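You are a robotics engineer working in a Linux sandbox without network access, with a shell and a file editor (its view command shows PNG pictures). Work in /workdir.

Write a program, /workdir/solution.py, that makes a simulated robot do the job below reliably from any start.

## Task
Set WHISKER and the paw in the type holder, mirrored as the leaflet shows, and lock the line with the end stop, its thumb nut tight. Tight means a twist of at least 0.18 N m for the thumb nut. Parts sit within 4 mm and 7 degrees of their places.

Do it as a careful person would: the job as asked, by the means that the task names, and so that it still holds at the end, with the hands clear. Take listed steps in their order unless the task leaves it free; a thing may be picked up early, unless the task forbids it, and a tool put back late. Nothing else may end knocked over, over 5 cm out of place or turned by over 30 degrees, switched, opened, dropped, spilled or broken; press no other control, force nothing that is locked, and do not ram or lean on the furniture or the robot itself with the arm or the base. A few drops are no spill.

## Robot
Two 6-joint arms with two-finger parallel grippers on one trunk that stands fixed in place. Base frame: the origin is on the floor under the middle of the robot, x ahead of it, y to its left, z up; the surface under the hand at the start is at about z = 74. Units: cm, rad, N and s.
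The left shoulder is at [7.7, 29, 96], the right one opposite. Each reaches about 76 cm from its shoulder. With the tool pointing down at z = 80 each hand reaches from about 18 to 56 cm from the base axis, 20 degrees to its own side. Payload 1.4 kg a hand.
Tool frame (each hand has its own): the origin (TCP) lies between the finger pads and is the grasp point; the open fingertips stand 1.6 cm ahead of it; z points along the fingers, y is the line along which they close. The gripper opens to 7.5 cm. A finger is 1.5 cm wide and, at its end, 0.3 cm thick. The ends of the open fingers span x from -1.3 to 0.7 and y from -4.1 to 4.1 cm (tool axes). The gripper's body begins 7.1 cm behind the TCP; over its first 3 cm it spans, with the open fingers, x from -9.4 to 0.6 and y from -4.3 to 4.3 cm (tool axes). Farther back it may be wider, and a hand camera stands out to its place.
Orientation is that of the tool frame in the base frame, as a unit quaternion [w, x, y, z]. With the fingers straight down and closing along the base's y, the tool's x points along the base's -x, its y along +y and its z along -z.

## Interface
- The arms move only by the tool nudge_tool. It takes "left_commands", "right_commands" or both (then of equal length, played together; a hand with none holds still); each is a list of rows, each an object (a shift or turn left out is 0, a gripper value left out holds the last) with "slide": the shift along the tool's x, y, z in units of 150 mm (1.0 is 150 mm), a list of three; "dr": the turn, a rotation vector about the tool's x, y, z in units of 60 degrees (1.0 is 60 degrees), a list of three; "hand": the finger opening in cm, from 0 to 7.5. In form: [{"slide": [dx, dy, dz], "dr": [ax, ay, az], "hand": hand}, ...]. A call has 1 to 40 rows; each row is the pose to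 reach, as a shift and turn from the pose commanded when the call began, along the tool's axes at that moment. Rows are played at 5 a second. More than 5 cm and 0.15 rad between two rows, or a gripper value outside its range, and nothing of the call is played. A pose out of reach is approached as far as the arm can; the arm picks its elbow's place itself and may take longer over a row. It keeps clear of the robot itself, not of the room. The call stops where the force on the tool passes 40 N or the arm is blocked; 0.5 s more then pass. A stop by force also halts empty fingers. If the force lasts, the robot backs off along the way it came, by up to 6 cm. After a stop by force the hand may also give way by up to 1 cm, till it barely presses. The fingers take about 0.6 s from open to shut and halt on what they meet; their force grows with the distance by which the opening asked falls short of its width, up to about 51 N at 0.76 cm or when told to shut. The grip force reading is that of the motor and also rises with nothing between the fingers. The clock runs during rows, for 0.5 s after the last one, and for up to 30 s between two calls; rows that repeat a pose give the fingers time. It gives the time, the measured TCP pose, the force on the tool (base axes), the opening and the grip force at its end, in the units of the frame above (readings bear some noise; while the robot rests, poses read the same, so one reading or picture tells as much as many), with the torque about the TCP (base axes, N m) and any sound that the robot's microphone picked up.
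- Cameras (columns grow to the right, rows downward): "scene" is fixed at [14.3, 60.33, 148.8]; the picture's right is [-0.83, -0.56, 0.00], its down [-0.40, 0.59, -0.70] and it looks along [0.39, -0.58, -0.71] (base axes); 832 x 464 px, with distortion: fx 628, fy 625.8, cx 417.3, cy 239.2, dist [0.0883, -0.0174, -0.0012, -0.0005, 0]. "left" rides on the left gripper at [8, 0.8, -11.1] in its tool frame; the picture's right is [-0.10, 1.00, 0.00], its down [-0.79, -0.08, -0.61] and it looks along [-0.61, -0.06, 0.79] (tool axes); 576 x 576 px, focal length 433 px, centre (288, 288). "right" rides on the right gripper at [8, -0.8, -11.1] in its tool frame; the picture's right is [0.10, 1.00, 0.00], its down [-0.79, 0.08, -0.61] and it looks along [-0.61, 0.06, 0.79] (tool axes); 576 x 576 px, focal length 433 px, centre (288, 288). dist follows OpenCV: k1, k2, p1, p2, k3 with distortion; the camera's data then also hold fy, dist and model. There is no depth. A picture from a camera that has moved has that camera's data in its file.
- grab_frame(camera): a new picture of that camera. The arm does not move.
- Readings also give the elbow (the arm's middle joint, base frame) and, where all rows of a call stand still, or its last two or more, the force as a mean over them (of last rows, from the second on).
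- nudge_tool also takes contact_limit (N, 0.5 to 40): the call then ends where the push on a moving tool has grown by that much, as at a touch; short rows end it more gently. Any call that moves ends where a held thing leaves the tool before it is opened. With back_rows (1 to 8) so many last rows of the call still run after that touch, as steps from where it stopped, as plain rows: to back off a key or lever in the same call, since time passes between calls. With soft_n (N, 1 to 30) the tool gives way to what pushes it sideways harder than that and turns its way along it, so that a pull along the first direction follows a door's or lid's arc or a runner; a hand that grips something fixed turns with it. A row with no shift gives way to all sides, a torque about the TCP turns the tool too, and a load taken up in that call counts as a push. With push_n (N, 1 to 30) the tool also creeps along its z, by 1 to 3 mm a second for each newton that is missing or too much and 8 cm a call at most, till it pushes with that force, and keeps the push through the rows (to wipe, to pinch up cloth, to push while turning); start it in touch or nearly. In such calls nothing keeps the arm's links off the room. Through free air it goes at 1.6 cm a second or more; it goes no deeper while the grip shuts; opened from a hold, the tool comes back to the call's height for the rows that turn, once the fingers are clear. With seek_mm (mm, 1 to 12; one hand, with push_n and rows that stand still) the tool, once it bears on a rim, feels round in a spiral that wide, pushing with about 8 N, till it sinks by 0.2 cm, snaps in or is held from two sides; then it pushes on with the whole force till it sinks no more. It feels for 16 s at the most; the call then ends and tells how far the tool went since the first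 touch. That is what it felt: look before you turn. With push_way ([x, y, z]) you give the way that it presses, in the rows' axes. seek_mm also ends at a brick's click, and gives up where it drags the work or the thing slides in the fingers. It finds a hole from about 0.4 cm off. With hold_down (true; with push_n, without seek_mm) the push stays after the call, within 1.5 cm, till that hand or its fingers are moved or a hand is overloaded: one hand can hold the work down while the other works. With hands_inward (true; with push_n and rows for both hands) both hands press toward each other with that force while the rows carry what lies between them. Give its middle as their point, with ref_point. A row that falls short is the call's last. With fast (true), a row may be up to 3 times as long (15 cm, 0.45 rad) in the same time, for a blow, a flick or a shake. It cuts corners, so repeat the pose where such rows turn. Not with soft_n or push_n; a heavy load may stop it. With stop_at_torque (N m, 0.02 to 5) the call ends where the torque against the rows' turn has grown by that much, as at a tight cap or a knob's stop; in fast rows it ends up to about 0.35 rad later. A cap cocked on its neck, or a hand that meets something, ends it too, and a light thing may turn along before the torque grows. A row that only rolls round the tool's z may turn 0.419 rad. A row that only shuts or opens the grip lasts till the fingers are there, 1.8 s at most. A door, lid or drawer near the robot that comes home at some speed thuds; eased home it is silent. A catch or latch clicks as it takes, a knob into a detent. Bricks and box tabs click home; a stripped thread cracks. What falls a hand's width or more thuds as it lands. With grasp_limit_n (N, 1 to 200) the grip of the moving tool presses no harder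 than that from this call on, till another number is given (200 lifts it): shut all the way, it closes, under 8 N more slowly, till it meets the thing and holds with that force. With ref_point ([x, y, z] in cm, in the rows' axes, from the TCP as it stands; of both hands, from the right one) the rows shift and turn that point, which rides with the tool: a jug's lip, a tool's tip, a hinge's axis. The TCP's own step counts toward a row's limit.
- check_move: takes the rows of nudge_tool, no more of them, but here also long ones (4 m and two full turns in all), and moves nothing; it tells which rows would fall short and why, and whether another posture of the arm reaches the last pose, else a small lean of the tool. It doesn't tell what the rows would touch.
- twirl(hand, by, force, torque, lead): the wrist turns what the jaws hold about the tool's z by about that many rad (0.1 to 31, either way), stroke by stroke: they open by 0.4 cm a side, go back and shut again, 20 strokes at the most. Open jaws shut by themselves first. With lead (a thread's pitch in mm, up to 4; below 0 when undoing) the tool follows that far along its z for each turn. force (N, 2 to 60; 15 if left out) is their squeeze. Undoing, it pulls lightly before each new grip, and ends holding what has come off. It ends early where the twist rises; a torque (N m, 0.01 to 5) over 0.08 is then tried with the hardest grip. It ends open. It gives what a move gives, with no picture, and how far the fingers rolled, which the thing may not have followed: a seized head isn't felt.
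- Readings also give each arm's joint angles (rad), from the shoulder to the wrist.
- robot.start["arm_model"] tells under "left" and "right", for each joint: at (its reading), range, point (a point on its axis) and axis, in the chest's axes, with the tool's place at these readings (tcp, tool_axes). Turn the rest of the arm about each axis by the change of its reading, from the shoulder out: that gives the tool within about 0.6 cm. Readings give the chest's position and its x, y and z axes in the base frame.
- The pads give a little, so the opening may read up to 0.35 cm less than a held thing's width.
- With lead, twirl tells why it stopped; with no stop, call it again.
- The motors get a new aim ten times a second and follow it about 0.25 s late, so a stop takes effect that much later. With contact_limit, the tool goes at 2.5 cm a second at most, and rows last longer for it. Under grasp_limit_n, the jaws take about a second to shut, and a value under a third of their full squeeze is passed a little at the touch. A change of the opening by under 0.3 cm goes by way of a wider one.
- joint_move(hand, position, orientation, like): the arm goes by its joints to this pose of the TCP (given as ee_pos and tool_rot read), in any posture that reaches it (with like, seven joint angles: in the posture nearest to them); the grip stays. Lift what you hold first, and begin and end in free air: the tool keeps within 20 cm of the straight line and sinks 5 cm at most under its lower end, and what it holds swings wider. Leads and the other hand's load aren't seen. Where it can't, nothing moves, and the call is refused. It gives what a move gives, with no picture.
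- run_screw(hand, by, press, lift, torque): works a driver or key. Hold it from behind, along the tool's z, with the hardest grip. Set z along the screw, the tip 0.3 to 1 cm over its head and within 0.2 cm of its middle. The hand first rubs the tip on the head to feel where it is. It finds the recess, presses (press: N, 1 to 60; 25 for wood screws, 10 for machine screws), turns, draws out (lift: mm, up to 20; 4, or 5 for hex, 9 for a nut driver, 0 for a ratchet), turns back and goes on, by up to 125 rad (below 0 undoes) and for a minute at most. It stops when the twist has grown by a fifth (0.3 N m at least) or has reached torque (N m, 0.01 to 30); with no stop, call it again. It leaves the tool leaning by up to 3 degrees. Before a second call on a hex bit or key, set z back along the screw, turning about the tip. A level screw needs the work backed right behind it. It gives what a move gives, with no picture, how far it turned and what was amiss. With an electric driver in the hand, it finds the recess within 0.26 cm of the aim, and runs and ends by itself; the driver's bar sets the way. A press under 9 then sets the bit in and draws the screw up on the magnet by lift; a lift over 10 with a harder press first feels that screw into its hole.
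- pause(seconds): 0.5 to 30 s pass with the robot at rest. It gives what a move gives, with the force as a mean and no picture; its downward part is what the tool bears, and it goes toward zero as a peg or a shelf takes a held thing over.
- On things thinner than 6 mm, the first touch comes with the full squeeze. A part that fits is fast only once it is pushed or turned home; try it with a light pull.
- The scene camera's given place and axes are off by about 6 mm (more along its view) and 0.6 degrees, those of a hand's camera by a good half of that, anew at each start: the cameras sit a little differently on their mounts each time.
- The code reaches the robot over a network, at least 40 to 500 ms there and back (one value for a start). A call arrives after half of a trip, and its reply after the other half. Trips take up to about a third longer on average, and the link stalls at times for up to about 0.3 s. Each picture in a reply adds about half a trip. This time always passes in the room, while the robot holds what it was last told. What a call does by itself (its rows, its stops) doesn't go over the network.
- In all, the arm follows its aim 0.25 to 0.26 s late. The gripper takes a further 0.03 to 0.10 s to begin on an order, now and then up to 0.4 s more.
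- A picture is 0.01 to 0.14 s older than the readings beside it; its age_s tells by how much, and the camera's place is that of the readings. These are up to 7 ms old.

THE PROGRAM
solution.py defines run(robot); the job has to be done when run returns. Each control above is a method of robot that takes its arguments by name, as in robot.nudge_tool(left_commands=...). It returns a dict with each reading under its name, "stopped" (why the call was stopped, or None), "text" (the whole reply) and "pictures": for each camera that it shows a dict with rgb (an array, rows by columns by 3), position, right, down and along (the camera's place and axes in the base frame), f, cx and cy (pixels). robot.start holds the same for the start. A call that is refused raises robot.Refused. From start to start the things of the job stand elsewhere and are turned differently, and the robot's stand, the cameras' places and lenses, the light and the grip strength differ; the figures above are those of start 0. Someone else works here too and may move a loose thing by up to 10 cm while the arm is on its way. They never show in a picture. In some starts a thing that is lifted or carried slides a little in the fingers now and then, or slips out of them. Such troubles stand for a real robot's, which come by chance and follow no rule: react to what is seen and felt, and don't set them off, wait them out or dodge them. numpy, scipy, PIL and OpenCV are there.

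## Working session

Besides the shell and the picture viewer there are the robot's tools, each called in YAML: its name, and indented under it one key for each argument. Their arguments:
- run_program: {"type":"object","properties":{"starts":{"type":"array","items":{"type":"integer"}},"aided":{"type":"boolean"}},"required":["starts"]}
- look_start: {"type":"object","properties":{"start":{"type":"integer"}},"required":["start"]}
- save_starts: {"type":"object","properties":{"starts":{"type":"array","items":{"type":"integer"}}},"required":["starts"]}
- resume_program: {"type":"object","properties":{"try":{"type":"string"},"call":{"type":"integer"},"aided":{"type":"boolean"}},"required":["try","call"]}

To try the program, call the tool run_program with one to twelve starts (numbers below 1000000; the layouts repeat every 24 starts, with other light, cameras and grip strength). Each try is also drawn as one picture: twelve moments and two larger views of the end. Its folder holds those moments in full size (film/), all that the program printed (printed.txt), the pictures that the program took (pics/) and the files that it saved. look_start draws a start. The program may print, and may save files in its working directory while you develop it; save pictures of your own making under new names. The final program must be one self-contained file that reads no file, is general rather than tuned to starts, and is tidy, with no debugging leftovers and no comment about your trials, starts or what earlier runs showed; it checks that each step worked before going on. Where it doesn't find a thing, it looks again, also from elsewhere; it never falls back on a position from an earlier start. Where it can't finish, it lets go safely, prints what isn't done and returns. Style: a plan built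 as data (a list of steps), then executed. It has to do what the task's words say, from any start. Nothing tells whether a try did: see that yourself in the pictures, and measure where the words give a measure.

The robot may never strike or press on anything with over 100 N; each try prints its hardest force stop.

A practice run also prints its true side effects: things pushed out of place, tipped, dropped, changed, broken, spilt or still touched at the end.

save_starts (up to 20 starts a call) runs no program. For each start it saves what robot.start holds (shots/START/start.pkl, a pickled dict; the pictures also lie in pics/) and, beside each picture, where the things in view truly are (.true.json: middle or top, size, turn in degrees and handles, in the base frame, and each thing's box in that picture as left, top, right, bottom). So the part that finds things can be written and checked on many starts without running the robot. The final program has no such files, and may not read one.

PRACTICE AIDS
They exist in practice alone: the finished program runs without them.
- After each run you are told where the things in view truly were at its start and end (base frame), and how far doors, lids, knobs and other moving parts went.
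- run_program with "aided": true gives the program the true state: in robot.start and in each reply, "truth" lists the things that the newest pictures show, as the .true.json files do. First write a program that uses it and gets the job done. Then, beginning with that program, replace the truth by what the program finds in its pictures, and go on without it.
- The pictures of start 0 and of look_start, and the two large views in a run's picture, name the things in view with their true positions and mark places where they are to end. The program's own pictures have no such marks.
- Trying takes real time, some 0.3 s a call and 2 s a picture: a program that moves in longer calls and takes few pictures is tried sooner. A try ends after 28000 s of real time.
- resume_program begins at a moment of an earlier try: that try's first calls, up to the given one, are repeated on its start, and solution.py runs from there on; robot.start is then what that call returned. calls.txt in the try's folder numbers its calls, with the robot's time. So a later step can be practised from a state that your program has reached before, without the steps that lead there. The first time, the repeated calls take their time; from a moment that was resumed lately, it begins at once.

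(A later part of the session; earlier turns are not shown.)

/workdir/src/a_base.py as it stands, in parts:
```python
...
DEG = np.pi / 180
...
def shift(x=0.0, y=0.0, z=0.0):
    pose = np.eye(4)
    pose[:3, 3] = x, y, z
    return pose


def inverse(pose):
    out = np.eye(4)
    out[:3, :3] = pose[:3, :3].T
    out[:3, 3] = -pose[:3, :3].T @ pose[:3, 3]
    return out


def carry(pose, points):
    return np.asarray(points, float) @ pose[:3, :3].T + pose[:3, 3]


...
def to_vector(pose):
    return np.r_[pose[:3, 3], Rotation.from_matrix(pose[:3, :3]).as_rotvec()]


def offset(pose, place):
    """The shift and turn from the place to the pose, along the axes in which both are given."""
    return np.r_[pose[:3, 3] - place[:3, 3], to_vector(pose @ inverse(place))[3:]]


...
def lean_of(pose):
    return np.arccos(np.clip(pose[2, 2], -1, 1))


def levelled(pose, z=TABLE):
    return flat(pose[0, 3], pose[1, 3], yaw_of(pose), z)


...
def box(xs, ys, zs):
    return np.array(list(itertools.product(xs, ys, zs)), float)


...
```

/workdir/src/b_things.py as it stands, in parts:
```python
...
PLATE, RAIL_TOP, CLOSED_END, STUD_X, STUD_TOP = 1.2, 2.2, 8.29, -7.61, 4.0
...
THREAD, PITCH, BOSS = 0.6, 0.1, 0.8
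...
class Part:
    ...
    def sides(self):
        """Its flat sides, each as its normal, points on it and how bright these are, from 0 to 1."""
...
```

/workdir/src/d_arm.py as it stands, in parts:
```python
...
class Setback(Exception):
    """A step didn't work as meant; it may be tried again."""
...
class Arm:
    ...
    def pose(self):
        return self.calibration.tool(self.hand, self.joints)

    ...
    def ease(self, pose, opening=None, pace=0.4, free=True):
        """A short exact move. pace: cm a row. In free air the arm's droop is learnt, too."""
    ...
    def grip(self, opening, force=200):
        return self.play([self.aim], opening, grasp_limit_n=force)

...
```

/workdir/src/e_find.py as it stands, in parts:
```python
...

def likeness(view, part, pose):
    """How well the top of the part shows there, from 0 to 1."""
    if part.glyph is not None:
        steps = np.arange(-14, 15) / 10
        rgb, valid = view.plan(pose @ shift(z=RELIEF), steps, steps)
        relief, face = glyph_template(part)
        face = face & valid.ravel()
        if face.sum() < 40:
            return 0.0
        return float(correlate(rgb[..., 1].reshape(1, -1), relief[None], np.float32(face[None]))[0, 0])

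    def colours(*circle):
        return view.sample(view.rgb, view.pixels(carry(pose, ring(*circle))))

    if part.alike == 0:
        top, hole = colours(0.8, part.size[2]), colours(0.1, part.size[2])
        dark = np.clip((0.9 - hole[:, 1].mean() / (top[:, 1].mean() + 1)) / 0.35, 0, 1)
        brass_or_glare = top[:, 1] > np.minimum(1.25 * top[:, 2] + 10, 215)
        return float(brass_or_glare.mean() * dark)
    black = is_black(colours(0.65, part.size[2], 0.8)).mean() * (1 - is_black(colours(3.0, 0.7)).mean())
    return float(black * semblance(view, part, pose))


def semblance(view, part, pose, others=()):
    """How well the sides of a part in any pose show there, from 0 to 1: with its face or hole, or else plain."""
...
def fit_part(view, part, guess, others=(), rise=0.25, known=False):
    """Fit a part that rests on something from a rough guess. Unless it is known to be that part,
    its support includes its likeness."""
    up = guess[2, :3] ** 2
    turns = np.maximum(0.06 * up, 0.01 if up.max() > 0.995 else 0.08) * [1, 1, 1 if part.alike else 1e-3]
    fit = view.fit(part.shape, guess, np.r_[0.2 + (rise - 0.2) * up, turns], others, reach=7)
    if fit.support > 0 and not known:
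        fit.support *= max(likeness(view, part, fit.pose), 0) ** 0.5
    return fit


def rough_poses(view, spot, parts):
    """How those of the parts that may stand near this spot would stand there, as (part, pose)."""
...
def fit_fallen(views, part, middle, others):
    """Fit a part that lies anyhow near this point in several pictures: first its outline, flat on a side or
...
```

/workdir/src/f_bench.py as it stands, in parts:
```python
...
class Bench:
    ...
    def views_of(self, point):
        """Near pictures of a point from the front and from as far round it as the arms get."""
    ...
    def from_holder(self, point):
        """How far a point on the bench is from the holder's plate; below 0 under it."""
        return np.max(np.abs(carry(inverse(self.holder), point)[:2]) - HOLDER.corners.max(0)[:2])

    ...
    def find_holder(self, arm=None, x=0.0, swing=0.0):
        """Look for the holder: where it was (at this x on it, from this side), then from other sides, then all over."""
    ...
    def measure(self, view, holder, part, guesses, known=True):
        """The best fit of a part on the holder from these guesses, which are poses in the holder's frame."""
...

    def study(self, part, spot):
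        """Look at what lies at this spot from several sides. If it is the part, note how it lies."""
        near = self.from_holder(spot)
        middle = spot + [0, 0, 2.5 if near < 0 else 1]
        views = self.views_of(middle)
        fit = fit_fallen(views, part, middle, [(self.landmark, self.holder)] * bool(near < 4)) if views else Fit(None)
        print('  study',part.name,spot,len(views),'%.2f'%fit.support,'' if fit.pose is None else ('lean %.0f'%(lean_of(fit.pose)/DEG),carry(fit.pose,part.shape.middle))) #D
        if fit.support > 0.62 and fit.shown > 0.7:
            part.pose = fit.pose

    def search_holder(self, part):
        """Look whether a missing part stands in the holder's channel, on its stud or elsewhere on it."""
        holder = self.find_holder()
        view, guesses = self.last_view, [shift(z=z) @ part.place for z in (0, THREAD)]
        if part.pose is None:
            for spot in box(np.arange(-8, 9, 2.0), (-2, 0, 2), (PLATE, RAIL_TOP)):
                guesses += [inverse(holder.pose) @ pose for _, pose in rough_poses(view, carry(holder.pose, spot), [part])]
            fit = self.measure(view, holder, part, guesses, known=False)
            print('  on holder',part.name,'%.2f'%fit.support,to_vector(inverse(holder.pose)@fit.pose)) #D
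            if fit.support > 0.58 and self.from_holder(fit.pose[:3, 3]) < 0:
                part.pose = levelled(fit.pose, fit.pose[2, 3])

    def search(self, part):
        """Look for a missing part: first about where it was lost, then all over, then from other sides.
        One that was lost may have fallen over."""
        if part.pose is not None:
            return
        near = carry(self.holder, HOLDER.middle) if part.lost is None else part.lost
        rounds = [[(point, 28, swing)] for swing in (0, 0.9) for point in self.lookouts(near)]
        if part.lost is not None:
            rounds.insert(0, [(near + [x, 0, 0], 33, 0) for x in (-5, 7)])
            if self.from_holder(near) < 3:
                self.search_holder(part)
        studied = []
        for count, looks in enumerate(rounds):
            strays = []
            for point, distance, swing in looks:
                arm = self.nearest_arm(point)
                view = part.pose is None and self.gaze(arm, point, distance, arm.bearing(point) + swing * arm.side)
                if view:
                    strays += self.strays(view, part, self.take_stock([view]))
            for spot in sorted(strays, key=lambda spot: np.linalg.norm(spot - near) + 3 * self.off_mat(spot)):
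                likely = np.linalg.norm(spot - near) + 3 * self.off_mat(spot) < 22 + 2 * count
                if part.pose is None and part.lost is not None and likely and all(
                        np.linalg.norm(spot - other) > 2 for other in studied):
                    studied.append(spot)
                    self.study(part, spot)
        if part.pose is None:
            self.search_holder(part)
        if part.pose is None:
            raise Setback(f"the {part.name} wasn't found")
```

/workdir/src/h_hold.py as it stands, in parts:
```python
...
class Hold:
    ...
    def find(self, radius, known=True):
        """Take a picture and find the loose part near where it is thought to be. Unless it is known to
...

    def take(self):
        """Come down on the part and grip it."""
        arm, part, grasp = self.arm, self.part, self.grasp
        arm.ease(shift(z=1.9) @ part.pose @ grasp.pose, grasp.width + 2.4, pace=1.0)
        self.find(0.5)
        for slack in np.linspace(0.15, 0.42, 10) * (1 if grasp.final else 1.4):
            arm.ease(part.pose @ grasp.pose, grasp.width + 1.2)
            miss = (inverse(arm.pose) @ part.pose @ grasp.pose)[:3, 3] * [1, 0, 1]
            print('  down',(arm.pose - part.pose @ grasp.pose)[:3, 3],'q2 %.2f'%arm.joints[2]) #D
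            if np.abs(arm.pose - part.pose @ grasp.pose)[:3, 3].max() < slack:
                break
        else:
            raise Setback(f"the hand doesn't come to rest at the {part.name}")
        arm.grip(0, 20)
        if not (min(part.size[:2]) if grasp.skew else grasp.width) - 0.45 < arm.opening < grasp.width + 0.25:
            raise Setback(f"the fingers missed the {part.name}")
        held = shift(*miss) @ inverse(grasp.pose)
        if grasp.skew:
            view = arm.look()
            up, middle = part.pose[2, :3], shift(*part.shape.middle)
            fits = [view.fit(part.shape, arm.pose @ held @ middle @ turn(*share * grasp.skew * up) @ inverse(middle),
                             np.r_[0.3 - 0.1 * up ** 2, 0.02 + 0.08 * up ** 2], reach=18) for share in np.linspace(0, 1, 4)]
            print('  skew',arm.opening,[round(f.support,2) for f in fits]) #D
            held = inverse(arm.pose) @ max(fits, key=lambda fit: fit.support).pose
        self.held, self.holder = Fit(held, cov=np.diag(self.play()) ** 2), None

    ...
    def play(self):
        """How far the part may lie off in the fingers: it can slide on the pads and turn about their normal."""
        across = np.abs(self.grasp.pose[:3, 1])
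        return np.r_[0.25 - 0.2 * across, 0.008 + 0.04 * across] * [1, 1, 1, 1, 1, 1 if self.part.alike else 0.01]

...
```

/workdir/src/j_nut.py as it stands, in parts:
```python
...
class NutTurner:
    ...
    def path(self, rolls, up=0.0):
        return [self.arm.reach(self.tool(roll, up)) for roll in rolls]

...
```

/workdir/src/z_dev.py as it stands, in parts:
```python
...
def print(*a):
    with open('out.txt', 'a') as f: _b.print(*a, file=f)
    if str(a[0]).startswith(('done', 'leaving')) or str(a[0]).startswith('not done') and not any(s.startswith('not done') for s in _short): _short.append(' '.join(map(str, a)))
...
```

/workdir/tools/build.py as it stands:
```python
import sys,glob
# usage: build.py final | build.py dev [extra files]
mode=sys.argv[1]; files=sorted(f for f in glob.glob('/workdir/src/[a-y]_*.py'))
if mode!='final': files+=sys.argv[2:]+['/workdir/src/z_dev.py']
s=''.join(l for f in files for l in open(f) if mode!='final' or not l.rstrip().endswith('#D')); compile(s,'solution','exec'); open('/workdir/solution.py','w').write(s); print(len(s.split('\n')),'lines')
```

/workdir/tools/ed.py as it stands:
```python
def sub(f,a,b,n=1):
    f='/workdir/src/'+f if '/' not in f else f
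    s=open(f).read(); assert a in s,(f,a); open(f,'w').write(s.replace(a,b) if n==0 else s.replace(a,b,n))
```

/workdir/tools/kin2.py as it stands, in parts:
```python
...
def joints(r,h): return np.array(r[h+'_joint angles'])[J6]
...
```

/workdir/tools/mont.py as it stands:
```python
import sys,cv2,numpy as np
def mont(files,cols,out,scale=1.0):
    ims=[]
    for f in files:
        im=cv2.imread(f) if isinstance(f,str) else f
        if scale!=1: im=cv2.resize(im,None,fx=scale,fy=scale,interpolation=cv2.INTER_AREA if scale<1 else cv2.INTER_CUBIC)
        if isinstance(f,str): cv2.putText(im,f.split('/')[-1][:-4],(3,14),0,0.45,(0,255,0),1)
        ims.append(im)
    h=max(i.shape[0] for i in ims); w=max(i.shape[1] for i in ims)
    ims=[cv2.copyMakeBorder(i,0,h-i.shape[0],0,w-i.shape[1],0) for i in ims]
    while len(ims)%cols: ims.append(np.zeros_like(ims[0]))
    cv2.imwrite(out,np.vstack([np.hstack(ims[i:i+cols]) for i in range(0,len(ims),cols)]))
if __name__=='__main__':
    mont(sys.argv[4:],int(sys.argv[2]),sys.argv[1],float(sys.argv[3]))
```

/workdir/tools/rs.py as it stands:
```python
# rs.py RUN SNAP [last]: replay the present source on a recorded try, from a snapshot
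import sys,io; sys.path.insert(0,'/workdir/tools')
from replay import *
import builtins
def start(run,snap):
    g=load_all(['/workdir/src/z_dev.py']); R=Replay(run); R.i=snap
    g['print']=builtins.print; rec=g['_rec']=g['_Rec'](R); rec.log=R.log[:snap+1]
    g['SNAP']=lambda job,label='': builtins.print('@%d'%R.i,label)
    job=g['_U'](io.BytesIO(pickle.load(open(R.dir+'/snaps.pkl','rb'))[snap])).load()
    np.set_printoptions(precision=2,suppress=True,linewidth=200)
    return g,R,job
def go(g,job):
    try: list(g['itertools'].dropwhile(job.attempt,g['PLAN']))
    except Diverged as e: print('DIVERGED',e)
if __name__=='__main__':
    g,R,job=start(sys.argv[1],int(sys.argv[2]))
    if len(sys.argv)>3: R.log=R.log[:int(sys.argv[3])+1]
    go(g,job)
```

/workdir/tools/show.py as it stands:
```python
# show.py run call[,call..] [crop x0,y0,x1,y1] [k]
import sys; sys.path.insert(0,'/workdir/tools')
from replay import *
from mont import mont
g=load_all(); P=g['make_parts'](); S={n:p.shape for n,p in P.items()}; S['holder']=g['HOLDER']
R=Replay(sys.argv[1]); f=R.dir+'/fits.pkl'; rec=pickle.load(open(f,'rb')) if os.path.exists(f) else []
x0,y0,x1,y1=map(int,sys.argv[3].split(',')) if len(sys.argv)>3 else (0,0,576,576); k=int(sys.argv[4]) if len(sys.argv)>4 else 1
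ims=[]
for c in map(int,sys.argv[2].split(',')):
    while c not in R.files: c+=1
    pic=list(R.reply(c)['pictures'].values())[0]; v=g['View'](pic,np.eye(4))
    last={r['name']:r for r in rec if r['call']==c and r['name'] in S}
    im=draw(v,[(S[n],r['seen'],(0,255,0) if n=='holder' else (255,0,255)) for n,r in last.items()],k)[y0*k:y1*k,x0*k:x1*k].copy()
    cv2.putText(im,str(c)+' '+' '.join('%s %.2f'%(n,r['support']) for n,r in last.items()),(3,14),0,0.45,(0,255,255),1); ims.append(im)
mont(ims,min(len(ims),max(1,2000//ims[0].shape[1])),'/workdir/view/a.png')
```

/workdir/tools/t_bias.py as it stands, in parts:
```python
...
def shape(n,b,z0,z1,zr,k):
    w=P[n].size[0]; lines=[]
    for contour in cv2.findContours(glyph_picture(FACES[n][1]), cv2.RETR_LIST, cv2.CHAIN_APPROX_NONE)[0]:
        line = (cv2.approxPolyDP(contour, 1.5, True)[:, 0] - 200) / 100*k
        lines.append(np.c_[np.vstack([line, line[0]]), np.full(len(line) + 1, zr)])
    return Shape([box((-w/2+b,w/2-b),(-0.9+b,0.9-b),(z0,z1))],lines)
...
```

View /workdir/view/a.png

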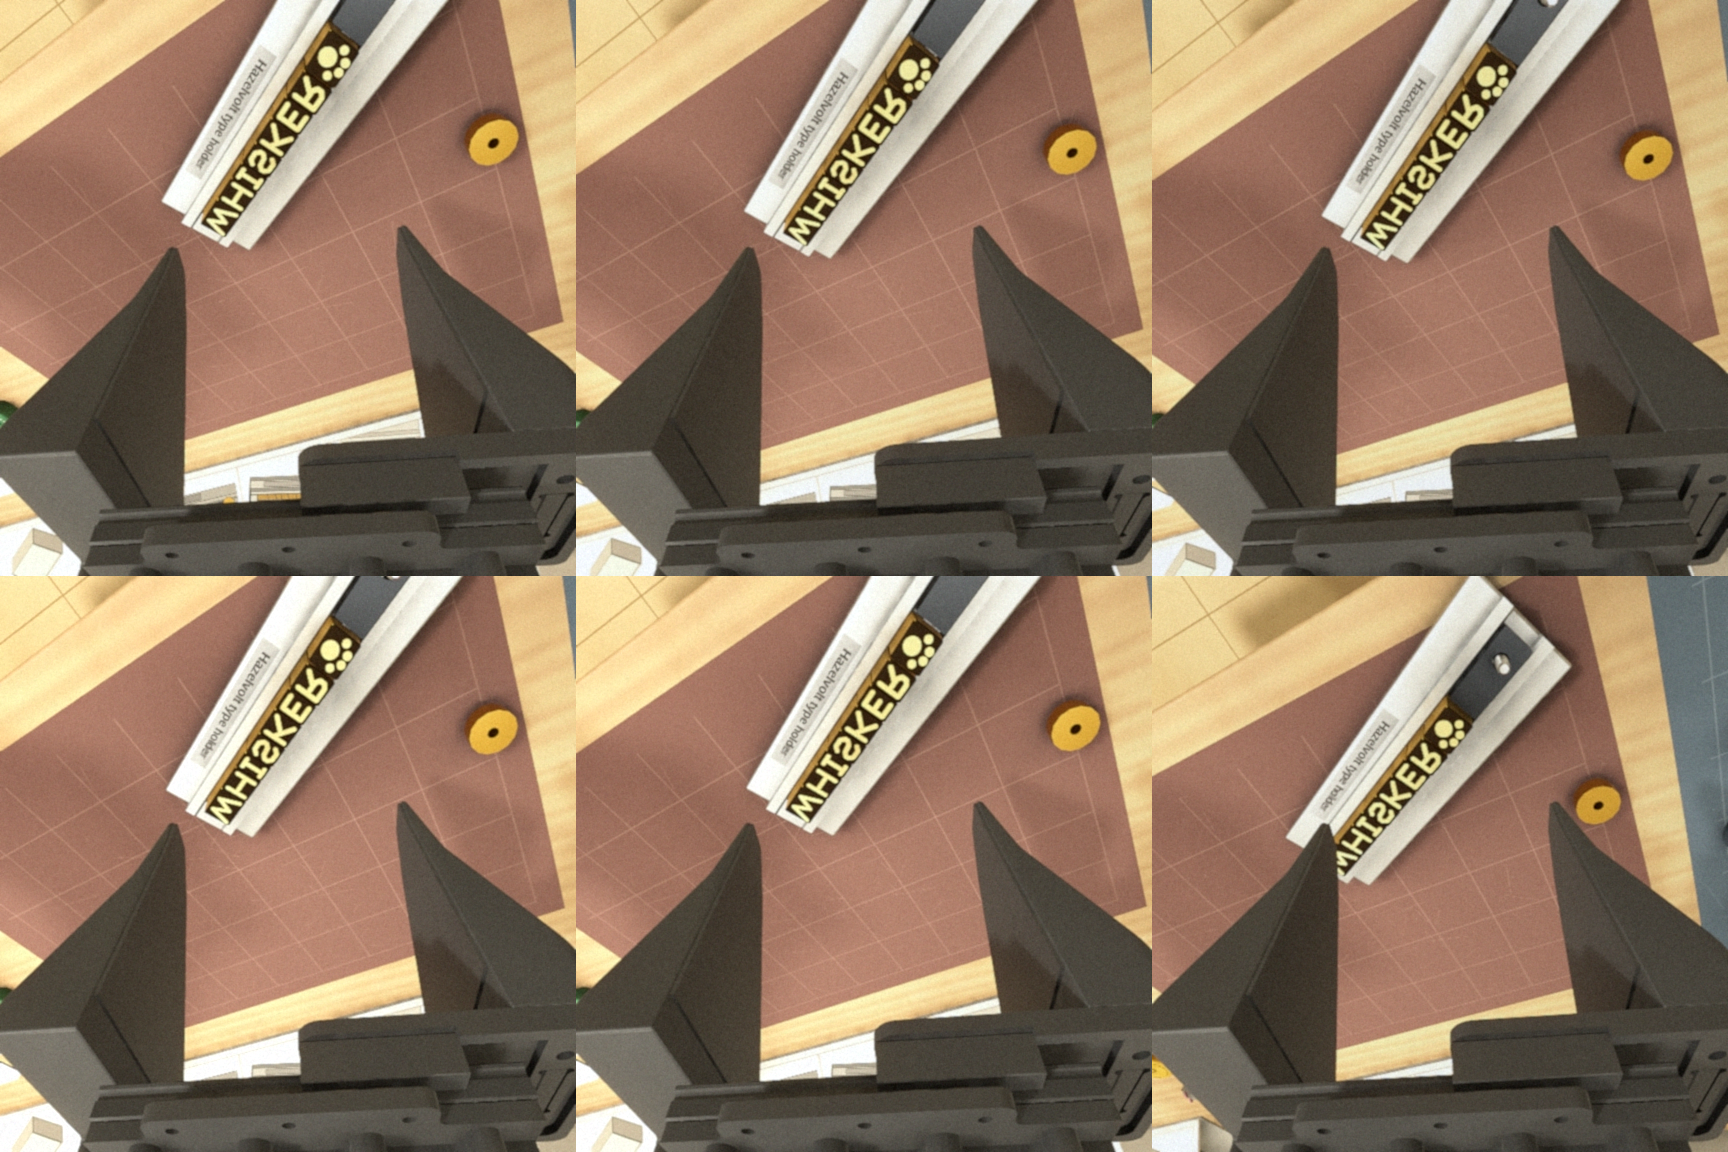

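```bash
cd /workdir && cat > /tmp/e.py <<'E'
import sys; sys.path.insert(0,'/workdir/tools')
from ed import sub
sub('e_find.py','''def likeness(view, part, pose):
    """How well the top of the part shows there, from 0 to 1."""''','''def likeness(view, part, pose, on_stud=False):
    """How well the top of the part shows there, from 0 to 1."""''')
sub('e_find.py','''    return float(black * semblance(view, part, pose))''','''    return float(black if on_stud else black * semblance(view, part, pose))''')
sub('f_bench.py','''            fit.support *= max(likeness(view, part, fit.pose), 0) ** 0.5
        return max(fits, key=lambda fit: fit.support)''','''            on_stud = np.linalg.norm(offset(fit.pose, holder.pose @ part.place)[[0, 1, 5]]) < 0.5
            fit.support *= max(likeness(view, part, fit.pose, on_stud), 0) ** 0.5
        return max(fits, key=lambda fit: fit.support)''')
s=open('/workdir/src/f_bench.py').read()
a=s.index('    def study(self'); b=s.index('    def search(self')
s=s[:a]+'''    def study(self, part, spot):
        """Look at what lies at this spot from several sides. If it is the part, note how it lies."""
        near = self.from_holder(spot)
        heights = [1] if near > 0 else [3.2, 4.2, 2.2]
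        views = self.views_of(spot + [0, 0, heights[0]])
        for height in heights if views else ():
            fit = fit_fallen(views, part, spot + [0, 0, height], [(self.landmark, self.holder)] * bool(near < 4))
            print('  study',part.name,spot,height,len(views),'%.2f %.2f'%(fit.support,fit.shown),'lean %.0f'%(lean_of(fit.pose)/DEG),carry(fit.pose,part.shape.middle)) #D
            if fit.support > 0.62 and fit.shown > 0.7:
                part.pose = fit.pose
                return

    def search_holder(self, part, x=0.0, swing=0.0):
        """Look whether a missing part stands in the holder's channel, on its stud or elsewhere on it."""
        holder = self.find_holder(x=x, swing=swing)
        view, guesses = self.last_view, [shift(z=z) @ part.place for z in (0, THREAD)]
        if part.pose is None:
            for spot in box(np.arange(-8, 9, 2.0), (-2, 0, 2), (PLATE, RAIL_TOP)):
                guesses += [inverse(holder.pose) @ pose for _, pose in rough_poses(view, carry(holder.pose, spot), [part])]
            fit = self.measure(view, holder, part, guesses, known=False)
            print('  on holder',part.name,'%.2f'%fit.support,to_vector(inverse(holder.pose)@fit.pose)) #D
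            if fit.support > 0.58 and self.from_holder(fit.pose[:3, 3]) < 0:
                part.pose = levelled(fit.pose, fit.pose[2, 3])

'''+s[b:]
open('/workdir/src/f_bench.py','w').write(s)
sub('f_bench.py','''            if self.from_holder(near) < 3:
                self.search_holder(part)
''','''            if self.from_holder(near) < 3:
                self.search_holder(part, 0.6 * carry(inverse(self.holder), near)[0])
''')
sub('f_bench.py','''        if part.pose is None:
            self.search_holder(part)
        if part.pose is None:
            raise''','''        for x, swing in ((-4, 0.8), (4, -0.8)):
            if part.pose is None:
                self.search_holder(part, x, swing)
        if part.pose is None:
            raise''')
E
python3 /tmp/e.py; (time python3 tools/rs.py 041_start72 496 512) 2>&1 | cut -c1-170; grep -A3 "thumb nut" runs/041_start72/printed.txt | head; python3 tools/show.py 041_start72 504,506,508,510
```

```text
@496 put the thumb nut on the stud
@496 fetch thumb nut
  on holder thumb nut 0.44 [3.36 0.14 1.17 0.01 0.   1.66]
   fallen [('0.18', 90), ('0.18', 90), ('0.15', 90), ('0.14', 90), ('0.11', 90)]
   fallen [('0.65', 38), ('0.61', 45), ('0.60', 45), ('0.60', 45), ('0.28', 134)]
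  study thumb nut [50.95 27.7  74.  ] 3.2 3 0.65 2.97 lean 38 [49.65 27.02 77.6 ]
righting thumb nut 1.5 n 1 left lean 38 -> 0 tilt 38 skew 0 [49.55 26.54] [40.04 18.23]
  near thumb nut 0.80 1.00 [-0.05  0.32  0.1 ] -0.0 z 77.21
  near thumb nut 0.00 0.00 [0. 0. 0.] 0.0 z 77.21
put the thumb nut on the stud: the thumb nut isn't where it was
SETBACK
@512 put the thumb nut on the stud
DIVERGED call 513 nudge_tool

real	0m21.728s
user	0m31.508s
sys	0m0.236s
216 the K isn't in the hand as it should be; 232 the K isn't where it was; 490 the thumb nut doesn't show where it was let go; 574 the thumb nut wasn't found; 652 the thumb nut wasn't found; 730 the thumb nut wasn't found; 808 the thumb nut wasn't found; 886 the thumb nut wasn't found; 964 the thumb nut wasn't found; 1056 the thumb nut isn't where it was; 1135 the thumb nut wasn't found; not done: put the thumb nut on the stud
```

View /workdir/view/a.png

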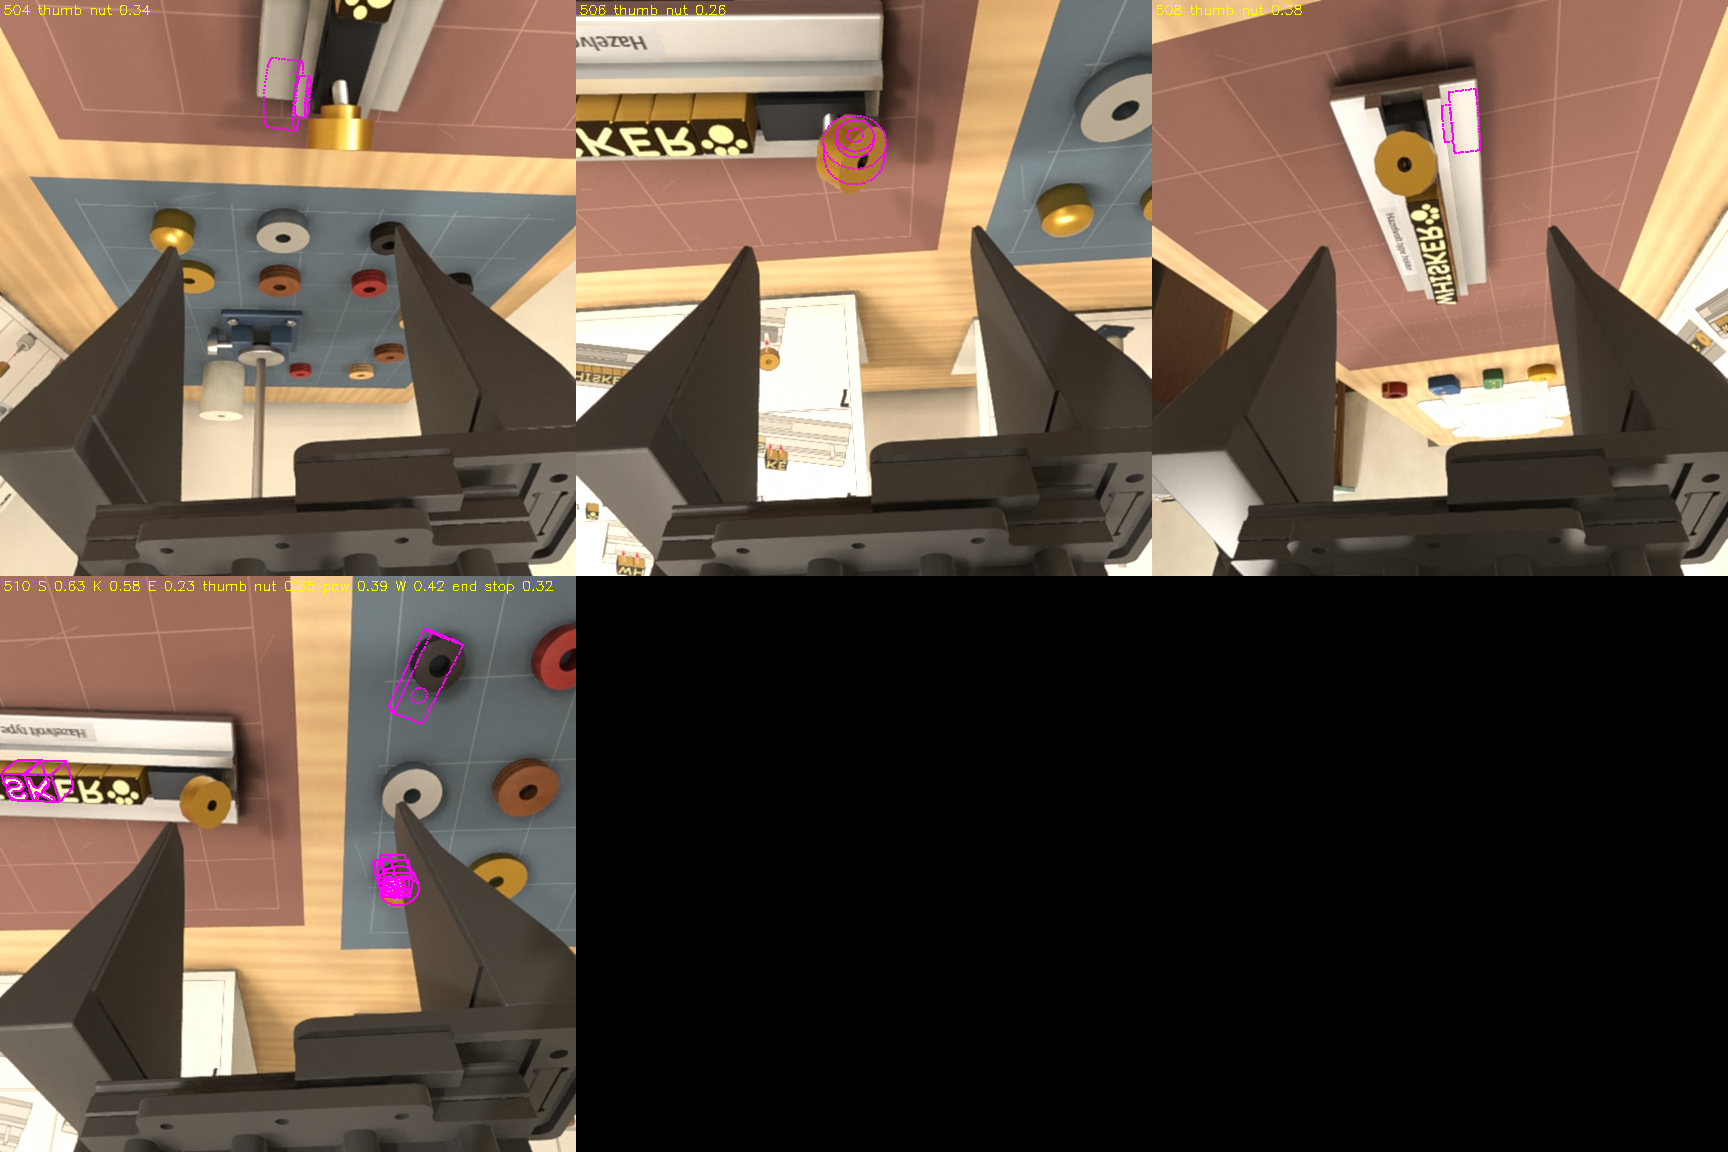

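```bash
cd /workdir && cat > /tmp/e.py <<'E'
import sys; sys.path.insert(0,'/workdir/tools')
from ed import sub
sub('f_bench.py','''        views = self.views_of(spot + [0, 0, heights[0]])
        for height in heights if views else ():
''','''        views, least = self.views_of(spot + [0, 0, heights[0]]), 0.62
        for height in heights if views else ():
''')
sub('f_bench.py','''            if fit.support > 0.62 and fit.shown > 0.7:
                part.pose = fit.pose
                return
''','''            if fit.support > least and fit.shown > 0.7:
                part.pose, least = fit.pose, fit.support
            if least > 0.75:
                return
''')
s=open('/workdir/src/h_hold.py').read()
a=s.index('    def take(self)'); b=s.index('        arm.grip(0, 20)')
s=s[:a]+'''    def come_down(self):
        """Bring the open fingers to rest round the part, rising again where one lands on top of it."""
        arm, part, grasp = self.arm, self.part, self.grasp
        arm.ease(shift(z=1.9) @ part.pose @ grasp.pose, grasp.width + 2.4, pace=1.0)
        self.find(0.5)
        goal = part.pose @ grasp.pose
        for slack in np.linspace(0.15, 0.42, 10) * (1 if grasp.final else 1.4):
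            arm.ease(goal, grasp.width + 1.2)
            print('  down',(arm.pose - goal)[:3, 3],'q2 %.2f'%arm.joints[2]) #D
            if np.abs(offset(arm.pose, goal)[:3]).max() < slack:
                arm.play([arm.aim])
                if np.abs(offset(arm.pose, goal)[:3]).max() < slack + 0.1:
                    return
            elif offset(arm.pose, goal)[2] > 1.0:
                arm.ease(shift(z=1.9) @ goal, grasp.width + 2.4)
        raise Setback(f"the hand doesn't come to rest at the {part.name}")

    def take(self):
        """Come down on the part and grip it."""
        arm, part, grasp = self.arm, self.part, self.grasp
        self.come_down()
        miss = (inverse(arm.pose) @ part.pose @ grasp.pose)[:3, 3] * [1, 0, 1]
'''+s[b:]
open('/workdir/src/h_hold.py','w').write(s)
E
python3 /tmp/e.py; echo "RESUME=('041_start72',490)" > exp/res.py; python3 tools/build.py dev exp/res.py
```

```text
2328 lines
```

resume_program:
  try: "041_start72"
  call: 490

```text
start 72: the program ran to its end; ended at 1439 s after 169 calls; force stops 0; side effects: none; picture: runs/043_start72/film.png
truly, at the start (base frame, cm): type holder middle [52.4, 11.4, 76.0], turned -118.0 degrees; brass w type middle [38.2, 17.8, 75.1], turned 130.0 degrees; brass h type middle [58.1, -6.3, 75.1], turned -51.0 degrees; brass i type middle [42.0, 2.5, 75.1], turned 142.0 degrees; brass s type middle [55.1, -2.3, 75.1], turned -60.0 degrees; brass k type middle [43.8, 31.7, 75.1], turned 7.0 degrees; brass e type middle [34.2, -5.9, 75.1], turned -112.0 degrees; brass r type middle [39.6, 25.1, 75.1], turned -81.0 degrees; brass paw type middle [45.1, -4.0, 75.1], turned -176.0 degrees; end stop middle [33.7, 0.1, 74.7], turned -111.0 degrees; thumb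 nut middle [49.7, -8.7, 74.8], turned 34.0 degrees; collar middle [35.3, -22.8, 74.8], turned 110.0 degrees; purse middle [43.1, -22.8, 74.9], turned -86.0 degrees; key case middle [50.4, -22.8, 74.9], turned -95.0 degrees; order box right front ear middle [38.0, -37.7, 74.1], turned to -0.0 degrees (shut 90.0, open 0.0); order box inner wall middle [49.8, -31.9, 74.1], turned to -0.0 degrees (shut 90.0, open 0.0)
truly, at the end (base frame, cm): type holder middle [48.4, 18.7, 76.0], turned -87.0 degrees; brass w type middle [48.9, 11.5, 76.3], turned -87.0 degrees; brass h type middle [48.8, 13.4, 76.3], turned -87.0 degrees; brass i type middle [48.7, 14.8, 76.3], turned -87.0 degrees; brass s type middle [48.6, 16.1, 76.3], turned -87.0 degrees; brass k type middle [48.5, 17.6, 76.3], turned -87.0 degrees; brass e type middle [48.4, 19.0, 76.3], turned -87.0 degrees; brass r type middle [48.4, 20.4, 76.3], turned -87.0 degrees; brass paw type middle [48.2, 22.2, 76.3], turned -87.0 degrees; end stop middle [48.1, 25.6, 75.9], turned -86.0 degrees; thumb nut middle [48.0, 26.3, 77.4], turned 45.0 degrees; order box right front ear middle [38.0, -37.7, 74.1], turned to -0.0 degrees (shut 90.0, open 0.0); order box right side middle [38.0, -48.9, 74.1], turned to 0.0 degrees (shut 90.0, open 0.0); collar middle [35.3, -22.8, 74.8], turned 110.0 degrees; black leather ring middle [44.8, 39.0, 74.6], turned -90.0 degrees; order box right back ear middle [38.0, -60.0, 74.1], turned to 0.0 degrees (shut 90.0, open 0.0)
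truly, parts that move: order box right front ear turns from 90 (shut) to 0 (open) degrees: -0 at the start, -0 to -0 on the way, -0 at the end; order box inner wall turns from 90 (shut) to 0 (open) degrees: -0 at the start, -0 to -0 on the way, -0 at the end; order box right side turns from 90 (shut) to 0 (open) degrees: 0 at the start, 0 to 0 on the way, 0 at the end; order box right back ear turns from 90 (shut) to 0 (open) degrees: 0 at the start, 0 to 0 on the way, 0 at the end
532 the left arm was stopped; done: the line is set and locked
```

```bash
cd /workdir && cut -c1-200 runs/043_start72/out.txt | head -50
```

```text
@490 put the thumb nut on the stud t=996
@490 fetch thumb nut t=996
  on holder thumb nut 0.51 [0.84 0.09 1.19 0.01 0.   1.66]
   fallen [('0.14', 90), ('0.14', 90), ('0.12', 90), ('0.12', 90), ('0.12', 90)]
   fallen [('0.66', 49), ('0.65', 49), ('0.65', 49), ('0.65', 49), ('0.43', 49)]
  study thumb nut [50.95 27.7  74.  ] 3.2 3 0.66 2.96 lean 49 [49.72 26.93 77.84]
   fallen [('0.11', 90), ('0.11', 90), ('0.10', 90), ('0.09', 90), ('0.09', 90)]
   fallen [('0.68', 49), ('0.67', 49), ('0.67', 49), ('0.66', 49), ('0.66', 49)]
  study thumb nut [50.95 27.7  74.  ] 4.2 3 0.68 3.00 lean 49 [49.66 26.9  78.14]
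   fallen [('0.24', 90), ('0.24', 90), ('0.24', 90), ('0.24', 90), ('0.23', 90)]
   fallen [('0.32', 95), ('0.32', 90), ('0.31', 90), ('0.30', 90), ('0.29', 90)]
  study thumb nut [50.95 27.7  74.  ] 2.2 3 0.32 2.17 lean 95 [50.96 26.65 75.99]
righting thumb nut 0.6 n 1 left lean 49 -> 0 tilt 49 skew 0 [49.68 26.3 ] [40.04 18.23]
  near thumb nut 0.88 1.00 [-0.11 -0.06 -0.15] -0.0 z 77.59
  near thumb nut 0.91 1.00 [-0.1  -0.26 -0.01] -0.0 z 77.79
  down [0.3  0.03 0.37] q2 1.30
  down [-0.16  0.18  0.22] q2 1.32
   hold 0.93 0.62 [-0.05  0.14 -0.15] 4.0
  put 0.6 [ 0.2   0.04 -0.2 ]
  near thumb nut 0.91 1.00 [0.07 0.11 0.14] 0.0 z 73.97
@523 fetch thumb nut t=1093
route thumb nut 0.0 n 0 left tilt 0 skew 0 q 0 [40.16 18.32] True
  near thumb nut 0.93 1.00 [ 0.1  -0.11  0.08] -0.0 z 74.08
  near thumb nut 0.90 1.00 [ 0.07  0.04 -0.16] 0.0 z 73.92
  down [-0.01 -0.04 -0.16] q2 1.72
  down [-0.16  0.04 -0.07] q2 1.72
   !! 42 stopped in row 11 (left hand): the held thing left the tool; the commanded pose is now the measured one ["left joints allow a turn about the tool's z of: [2.269, -1.92]", 'stopped in row 11 (
put the thumb nut on the stud: the left arm was stopped
SETBACK
@532 put the thumb nut on the stud t=1112
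@539 fetch thumb nut t=1120
route thumb nut 1.2 n 0 left tilt 0 skew 0 q 0 [40.14 18.44] True
  near thumb nut 0.86 1.00 [ 0.31  0.23 -0.1 ] 0.0 z 73.90
  near thumb nut 0.89 1.00 [ 0.09 -0.11  0.06] -0.0 z 73.96
  down [ 0.06 -0.02  0.19] q2 1.70
  down [-0.01 -0.15 -0.07] q2 1.70
   hold 0.84 0.62 [ 0.14 -0.05 -0.14] 0.0
   hold 0.90 0.63 [ 0.09 -0.01 -0.11] 0.5 | holder 0.66 3.9 [0. 0. 0.] | at [-0.08  0.56  4.34] [ 1.5 -0.3 -1.6] 
   hold 0.87 0.62 [-0.03 -0.01  0.02] 0.5 | holder 0.75 2.7 [0.04 0.07 0.08] | at [-0.13  0.09  3.17] [0.1 0.  0.1] 
   hold 0.90 0.62 [-0.1   0.01  0.1 ] 1.1 | holder 0.78 2.8 [0.08 0.08 0.01] | at [-0.03 -0.35  1.96] [-0.3  0.   0.2] 
   hold 0.88 0.62 [-0.07  0.    0.08] 0.8 | holder 0.75 2.8 [-0.23  0.01  0.02] | at [0.19 0.14 1.96] [-0.3 -0.2 -0.2] 
   JUMP [-0.42  0.03  0.55] 0.86 [ 0.02  0.03 -0.1 ] 0.87
   hold 0.91 0.62 [-0.07  0.    0.07] 0.7 | holder 0.76 2.8 [-0.03  0.01 -0.1 ] | at [ 0.05 -0.09  1.48] [ 0.  -0.2  0.1] 
   hold 0.94 0.62 [-0.06  0.01  0.06] 0.7 | holder 0.71 2.7 [ 0.45 -0.03  0.08] | at [-0.21  0.08  1.22] [ 0.2 -0.1  0.2] 
   hold 0.92 0.62 [-0.09 -0.    0.05] 2.6 | holder 0.76 2.8 [ 0.04  0.03 -0.01] | at [0.02 0.01 0.77] [-0.4 -0.2  0.1] 
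   hold 0.92 0.62 [-0.08  0.    0.04] 2.2 | holder 0.75 2.9 [-0.01 -0.   -0.04] | at [0.02 0.02 0.76] [-0.6 -0.1  0. ] 
  SET thumb nut 0.90 0.70 [0.1  0.07 0.07] [-1.61 -0.59 -0.  ] 
@574 tighten the thumb nut t=1178
  nut 0.92 [-0.04  0.44 -0.02] [-0.04  0.44 -0.02] {}
  nut 0.91 [-0.08 -0.17 -0.06] [-0.08 -0.17 -0.06] {}
```

```bash
cd /workdir && sed -n '/^@538 fetch/,/^@562/p' runs/041_start67/out.txt | cut -c1-200; python3 tools/show.py 041_start67 537,549,552
```

```text
@538 fetch thumb nut t=1020
route thumb nut 3.4 n 0 left tilt 0 skew 0 q 0 [33.05 25.35] True
  near thumb nut 0.78 1.00 [ 1.7   0.23 -0.34] -0.0 z 73.66
  near thumb nut 0.78 1.00 [-0.09 -0.16  0.11] -0.0 z 73.78
  down [ 0.01 -0.04  0.13] q2 2.08
   hold 0.89 0.62 [ 0.08 -0.03 -0.02] 0.2
   no holder 0.44 3.53 0.66
put the thumb nut on the stud: the holder isn't where it was
SETBACK
@549 put the thumb nut on the stud t=1043
  put 0.6 [ 0.09 -0.17 -0.14]
  near thumb nut 0.81 1.00 [-0.14  0.01  0.08] -0.0 z 73.96
@562 fetch thumb nut t=1070
```

View /workdir/view/a.png

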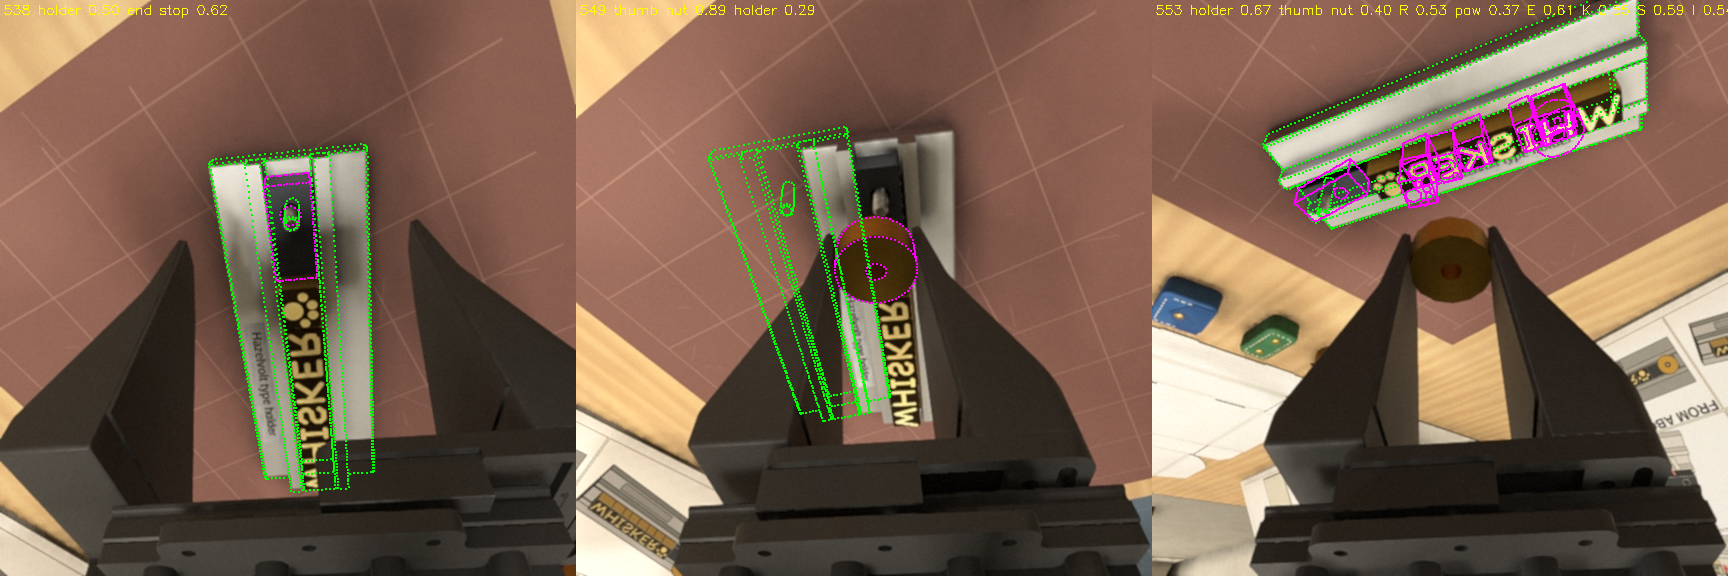

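```bash
cd /workdir && cat > /tmp/j.py <<'E'
import re,glob,numpy as np
np.set_printoptions(precision=2,suppress=True,linewidth=200)
A=[]
for f in sorted(glob.glob('runs/0[34]*/out.txt')):
    v=[];no=[]
    for i,l in enumerate(open(f)):
        m=re.search(r'\| holder ([\d.]+) ([-\d.]+) ',l)
        if m: v.append((float(m[1]),float(m[2])))
        m=re.search(r'no holder ([\d.]+) ([-\d.]+) ([\d.]+)',l)
        if m: no.append('%s/%s'%(m[1],m[2]))
    if v: v=np.array(v); A+=list(v); print(f[5:16],len(v),np.percentile(v[:,0],[0,10,50]),np.percentile(v[:,1],[0,10,50]),*no)
A=np.array(A); print(np.percentile(A[:,0],[0.5,2,5,10,50]))
E
python3 /tmp/j.py | cut -c1-220; ls tools
```

```text
035_start48 62 [0.6  0.63 0.69] [2.5  2.61 3.75]
035_start49 67 [0.52 0.54 0.64] [2.4 2.7 3.9]
036_start50 70 [0.65 0.68 0.71] [2.5 3.7 4.3] 0.75/0.94
036_start53 67 [0.66 0.71 0.76] [2.2 2.8 4.4] 0.60/1.35 0.56/1.55
036_start54 87 [0.62 0.66 0.72] [2.4 2.8 3.8]
036_start56 83 [0.49 0.61 0.67] [1.3 2.8 3.9]
036_start59 64 [0.59 0.6  0.67] [2.3  3.53 4.4 ]
039_start50 113 [0.48 0.52 0.7 ] [2.4 2.6 3.6] 0.42/2.54 0.46/2.56 0.45/2.86 0.45/2.55 0.46/2.72 0.46/2.65
039_start57 87 [0.48 0.53 0.56] [2.6 2.9 4.1]
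040_start60 85 [0.54 0.62 0.71] [2.3 2.5 3.7]
040_start61 67 [0.54 0.59 0.66] [2.6 2.8 3.7]
040_start62 67 [0.51 0.53 0.62] [2.6 2.7 3.7]
040_start63 68 [0.56 0.6  0.66] [2.6 2.7 3.8] 0.47/1.38 0.52/1.22 0.51/0.68
040_start64 21 [0.61 0.64 0.82] [3.6 4.  4.4]
040_start65 60 [0.46 0.61 0.67] [1.3 1.9 4.5]
041_start64 62 [0.59 0.64 0.72] [2.5 2.6 3.9]
041_start66 82 [0.62 0.65 0.7 ] [2.5  2.73 4.2 ]
041_start67 77 [0.45 0.49 0.54] [2.5 2.6 3.5] 0.46/2.57 0.43/2.54 0.44/3.53
041_start68 97 [0.62 0.66 0.73] [2.4 2.7 3.9]
041_start69 73 [0.6  0.67 0.73] [2.3 2.9 4.4]
041_start70 75 [0.43 0.47 0.51] [2.1 2.7 3.4] 0.47/2.70 0.46/2.65 0.44/2.60
041_start71 77 [0.59 0.61 0.66] [2.8 2.9 4.4]
041_start72 80 [0.49 0.53 0.58] [2.6 2.7 3.8]
043_start72 8 [0.66 0.69 0.75] [2.7 2.7 2.8]
[0.46 0.48 0.51 0.54 0.68]
body.py
build.py
cached.py
calib0.py
calls.py
cases.py
dev.py
dims.py
drops.py
ed.py
errs.py
ffit.py
gfit.py
hfit.py
hfit2.py
kin.py
kin2.py
mats.pkl
mkcache.py
mont.py
one.py
pfit.py
picks.py
replay.py
rerun.py
rs.py
show.py
slips.py
summ.py
sv.py
t_bias.py
t_cal.py
t_ease.py
t_end.py
t_fallen.py
t_glide.py
t_hold.py
t_label.py
t_parts.py
t_plan.py
t_print.py
t_rel.py
t_res.py
t_right.py
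t_spot.py
t_stop.py
```

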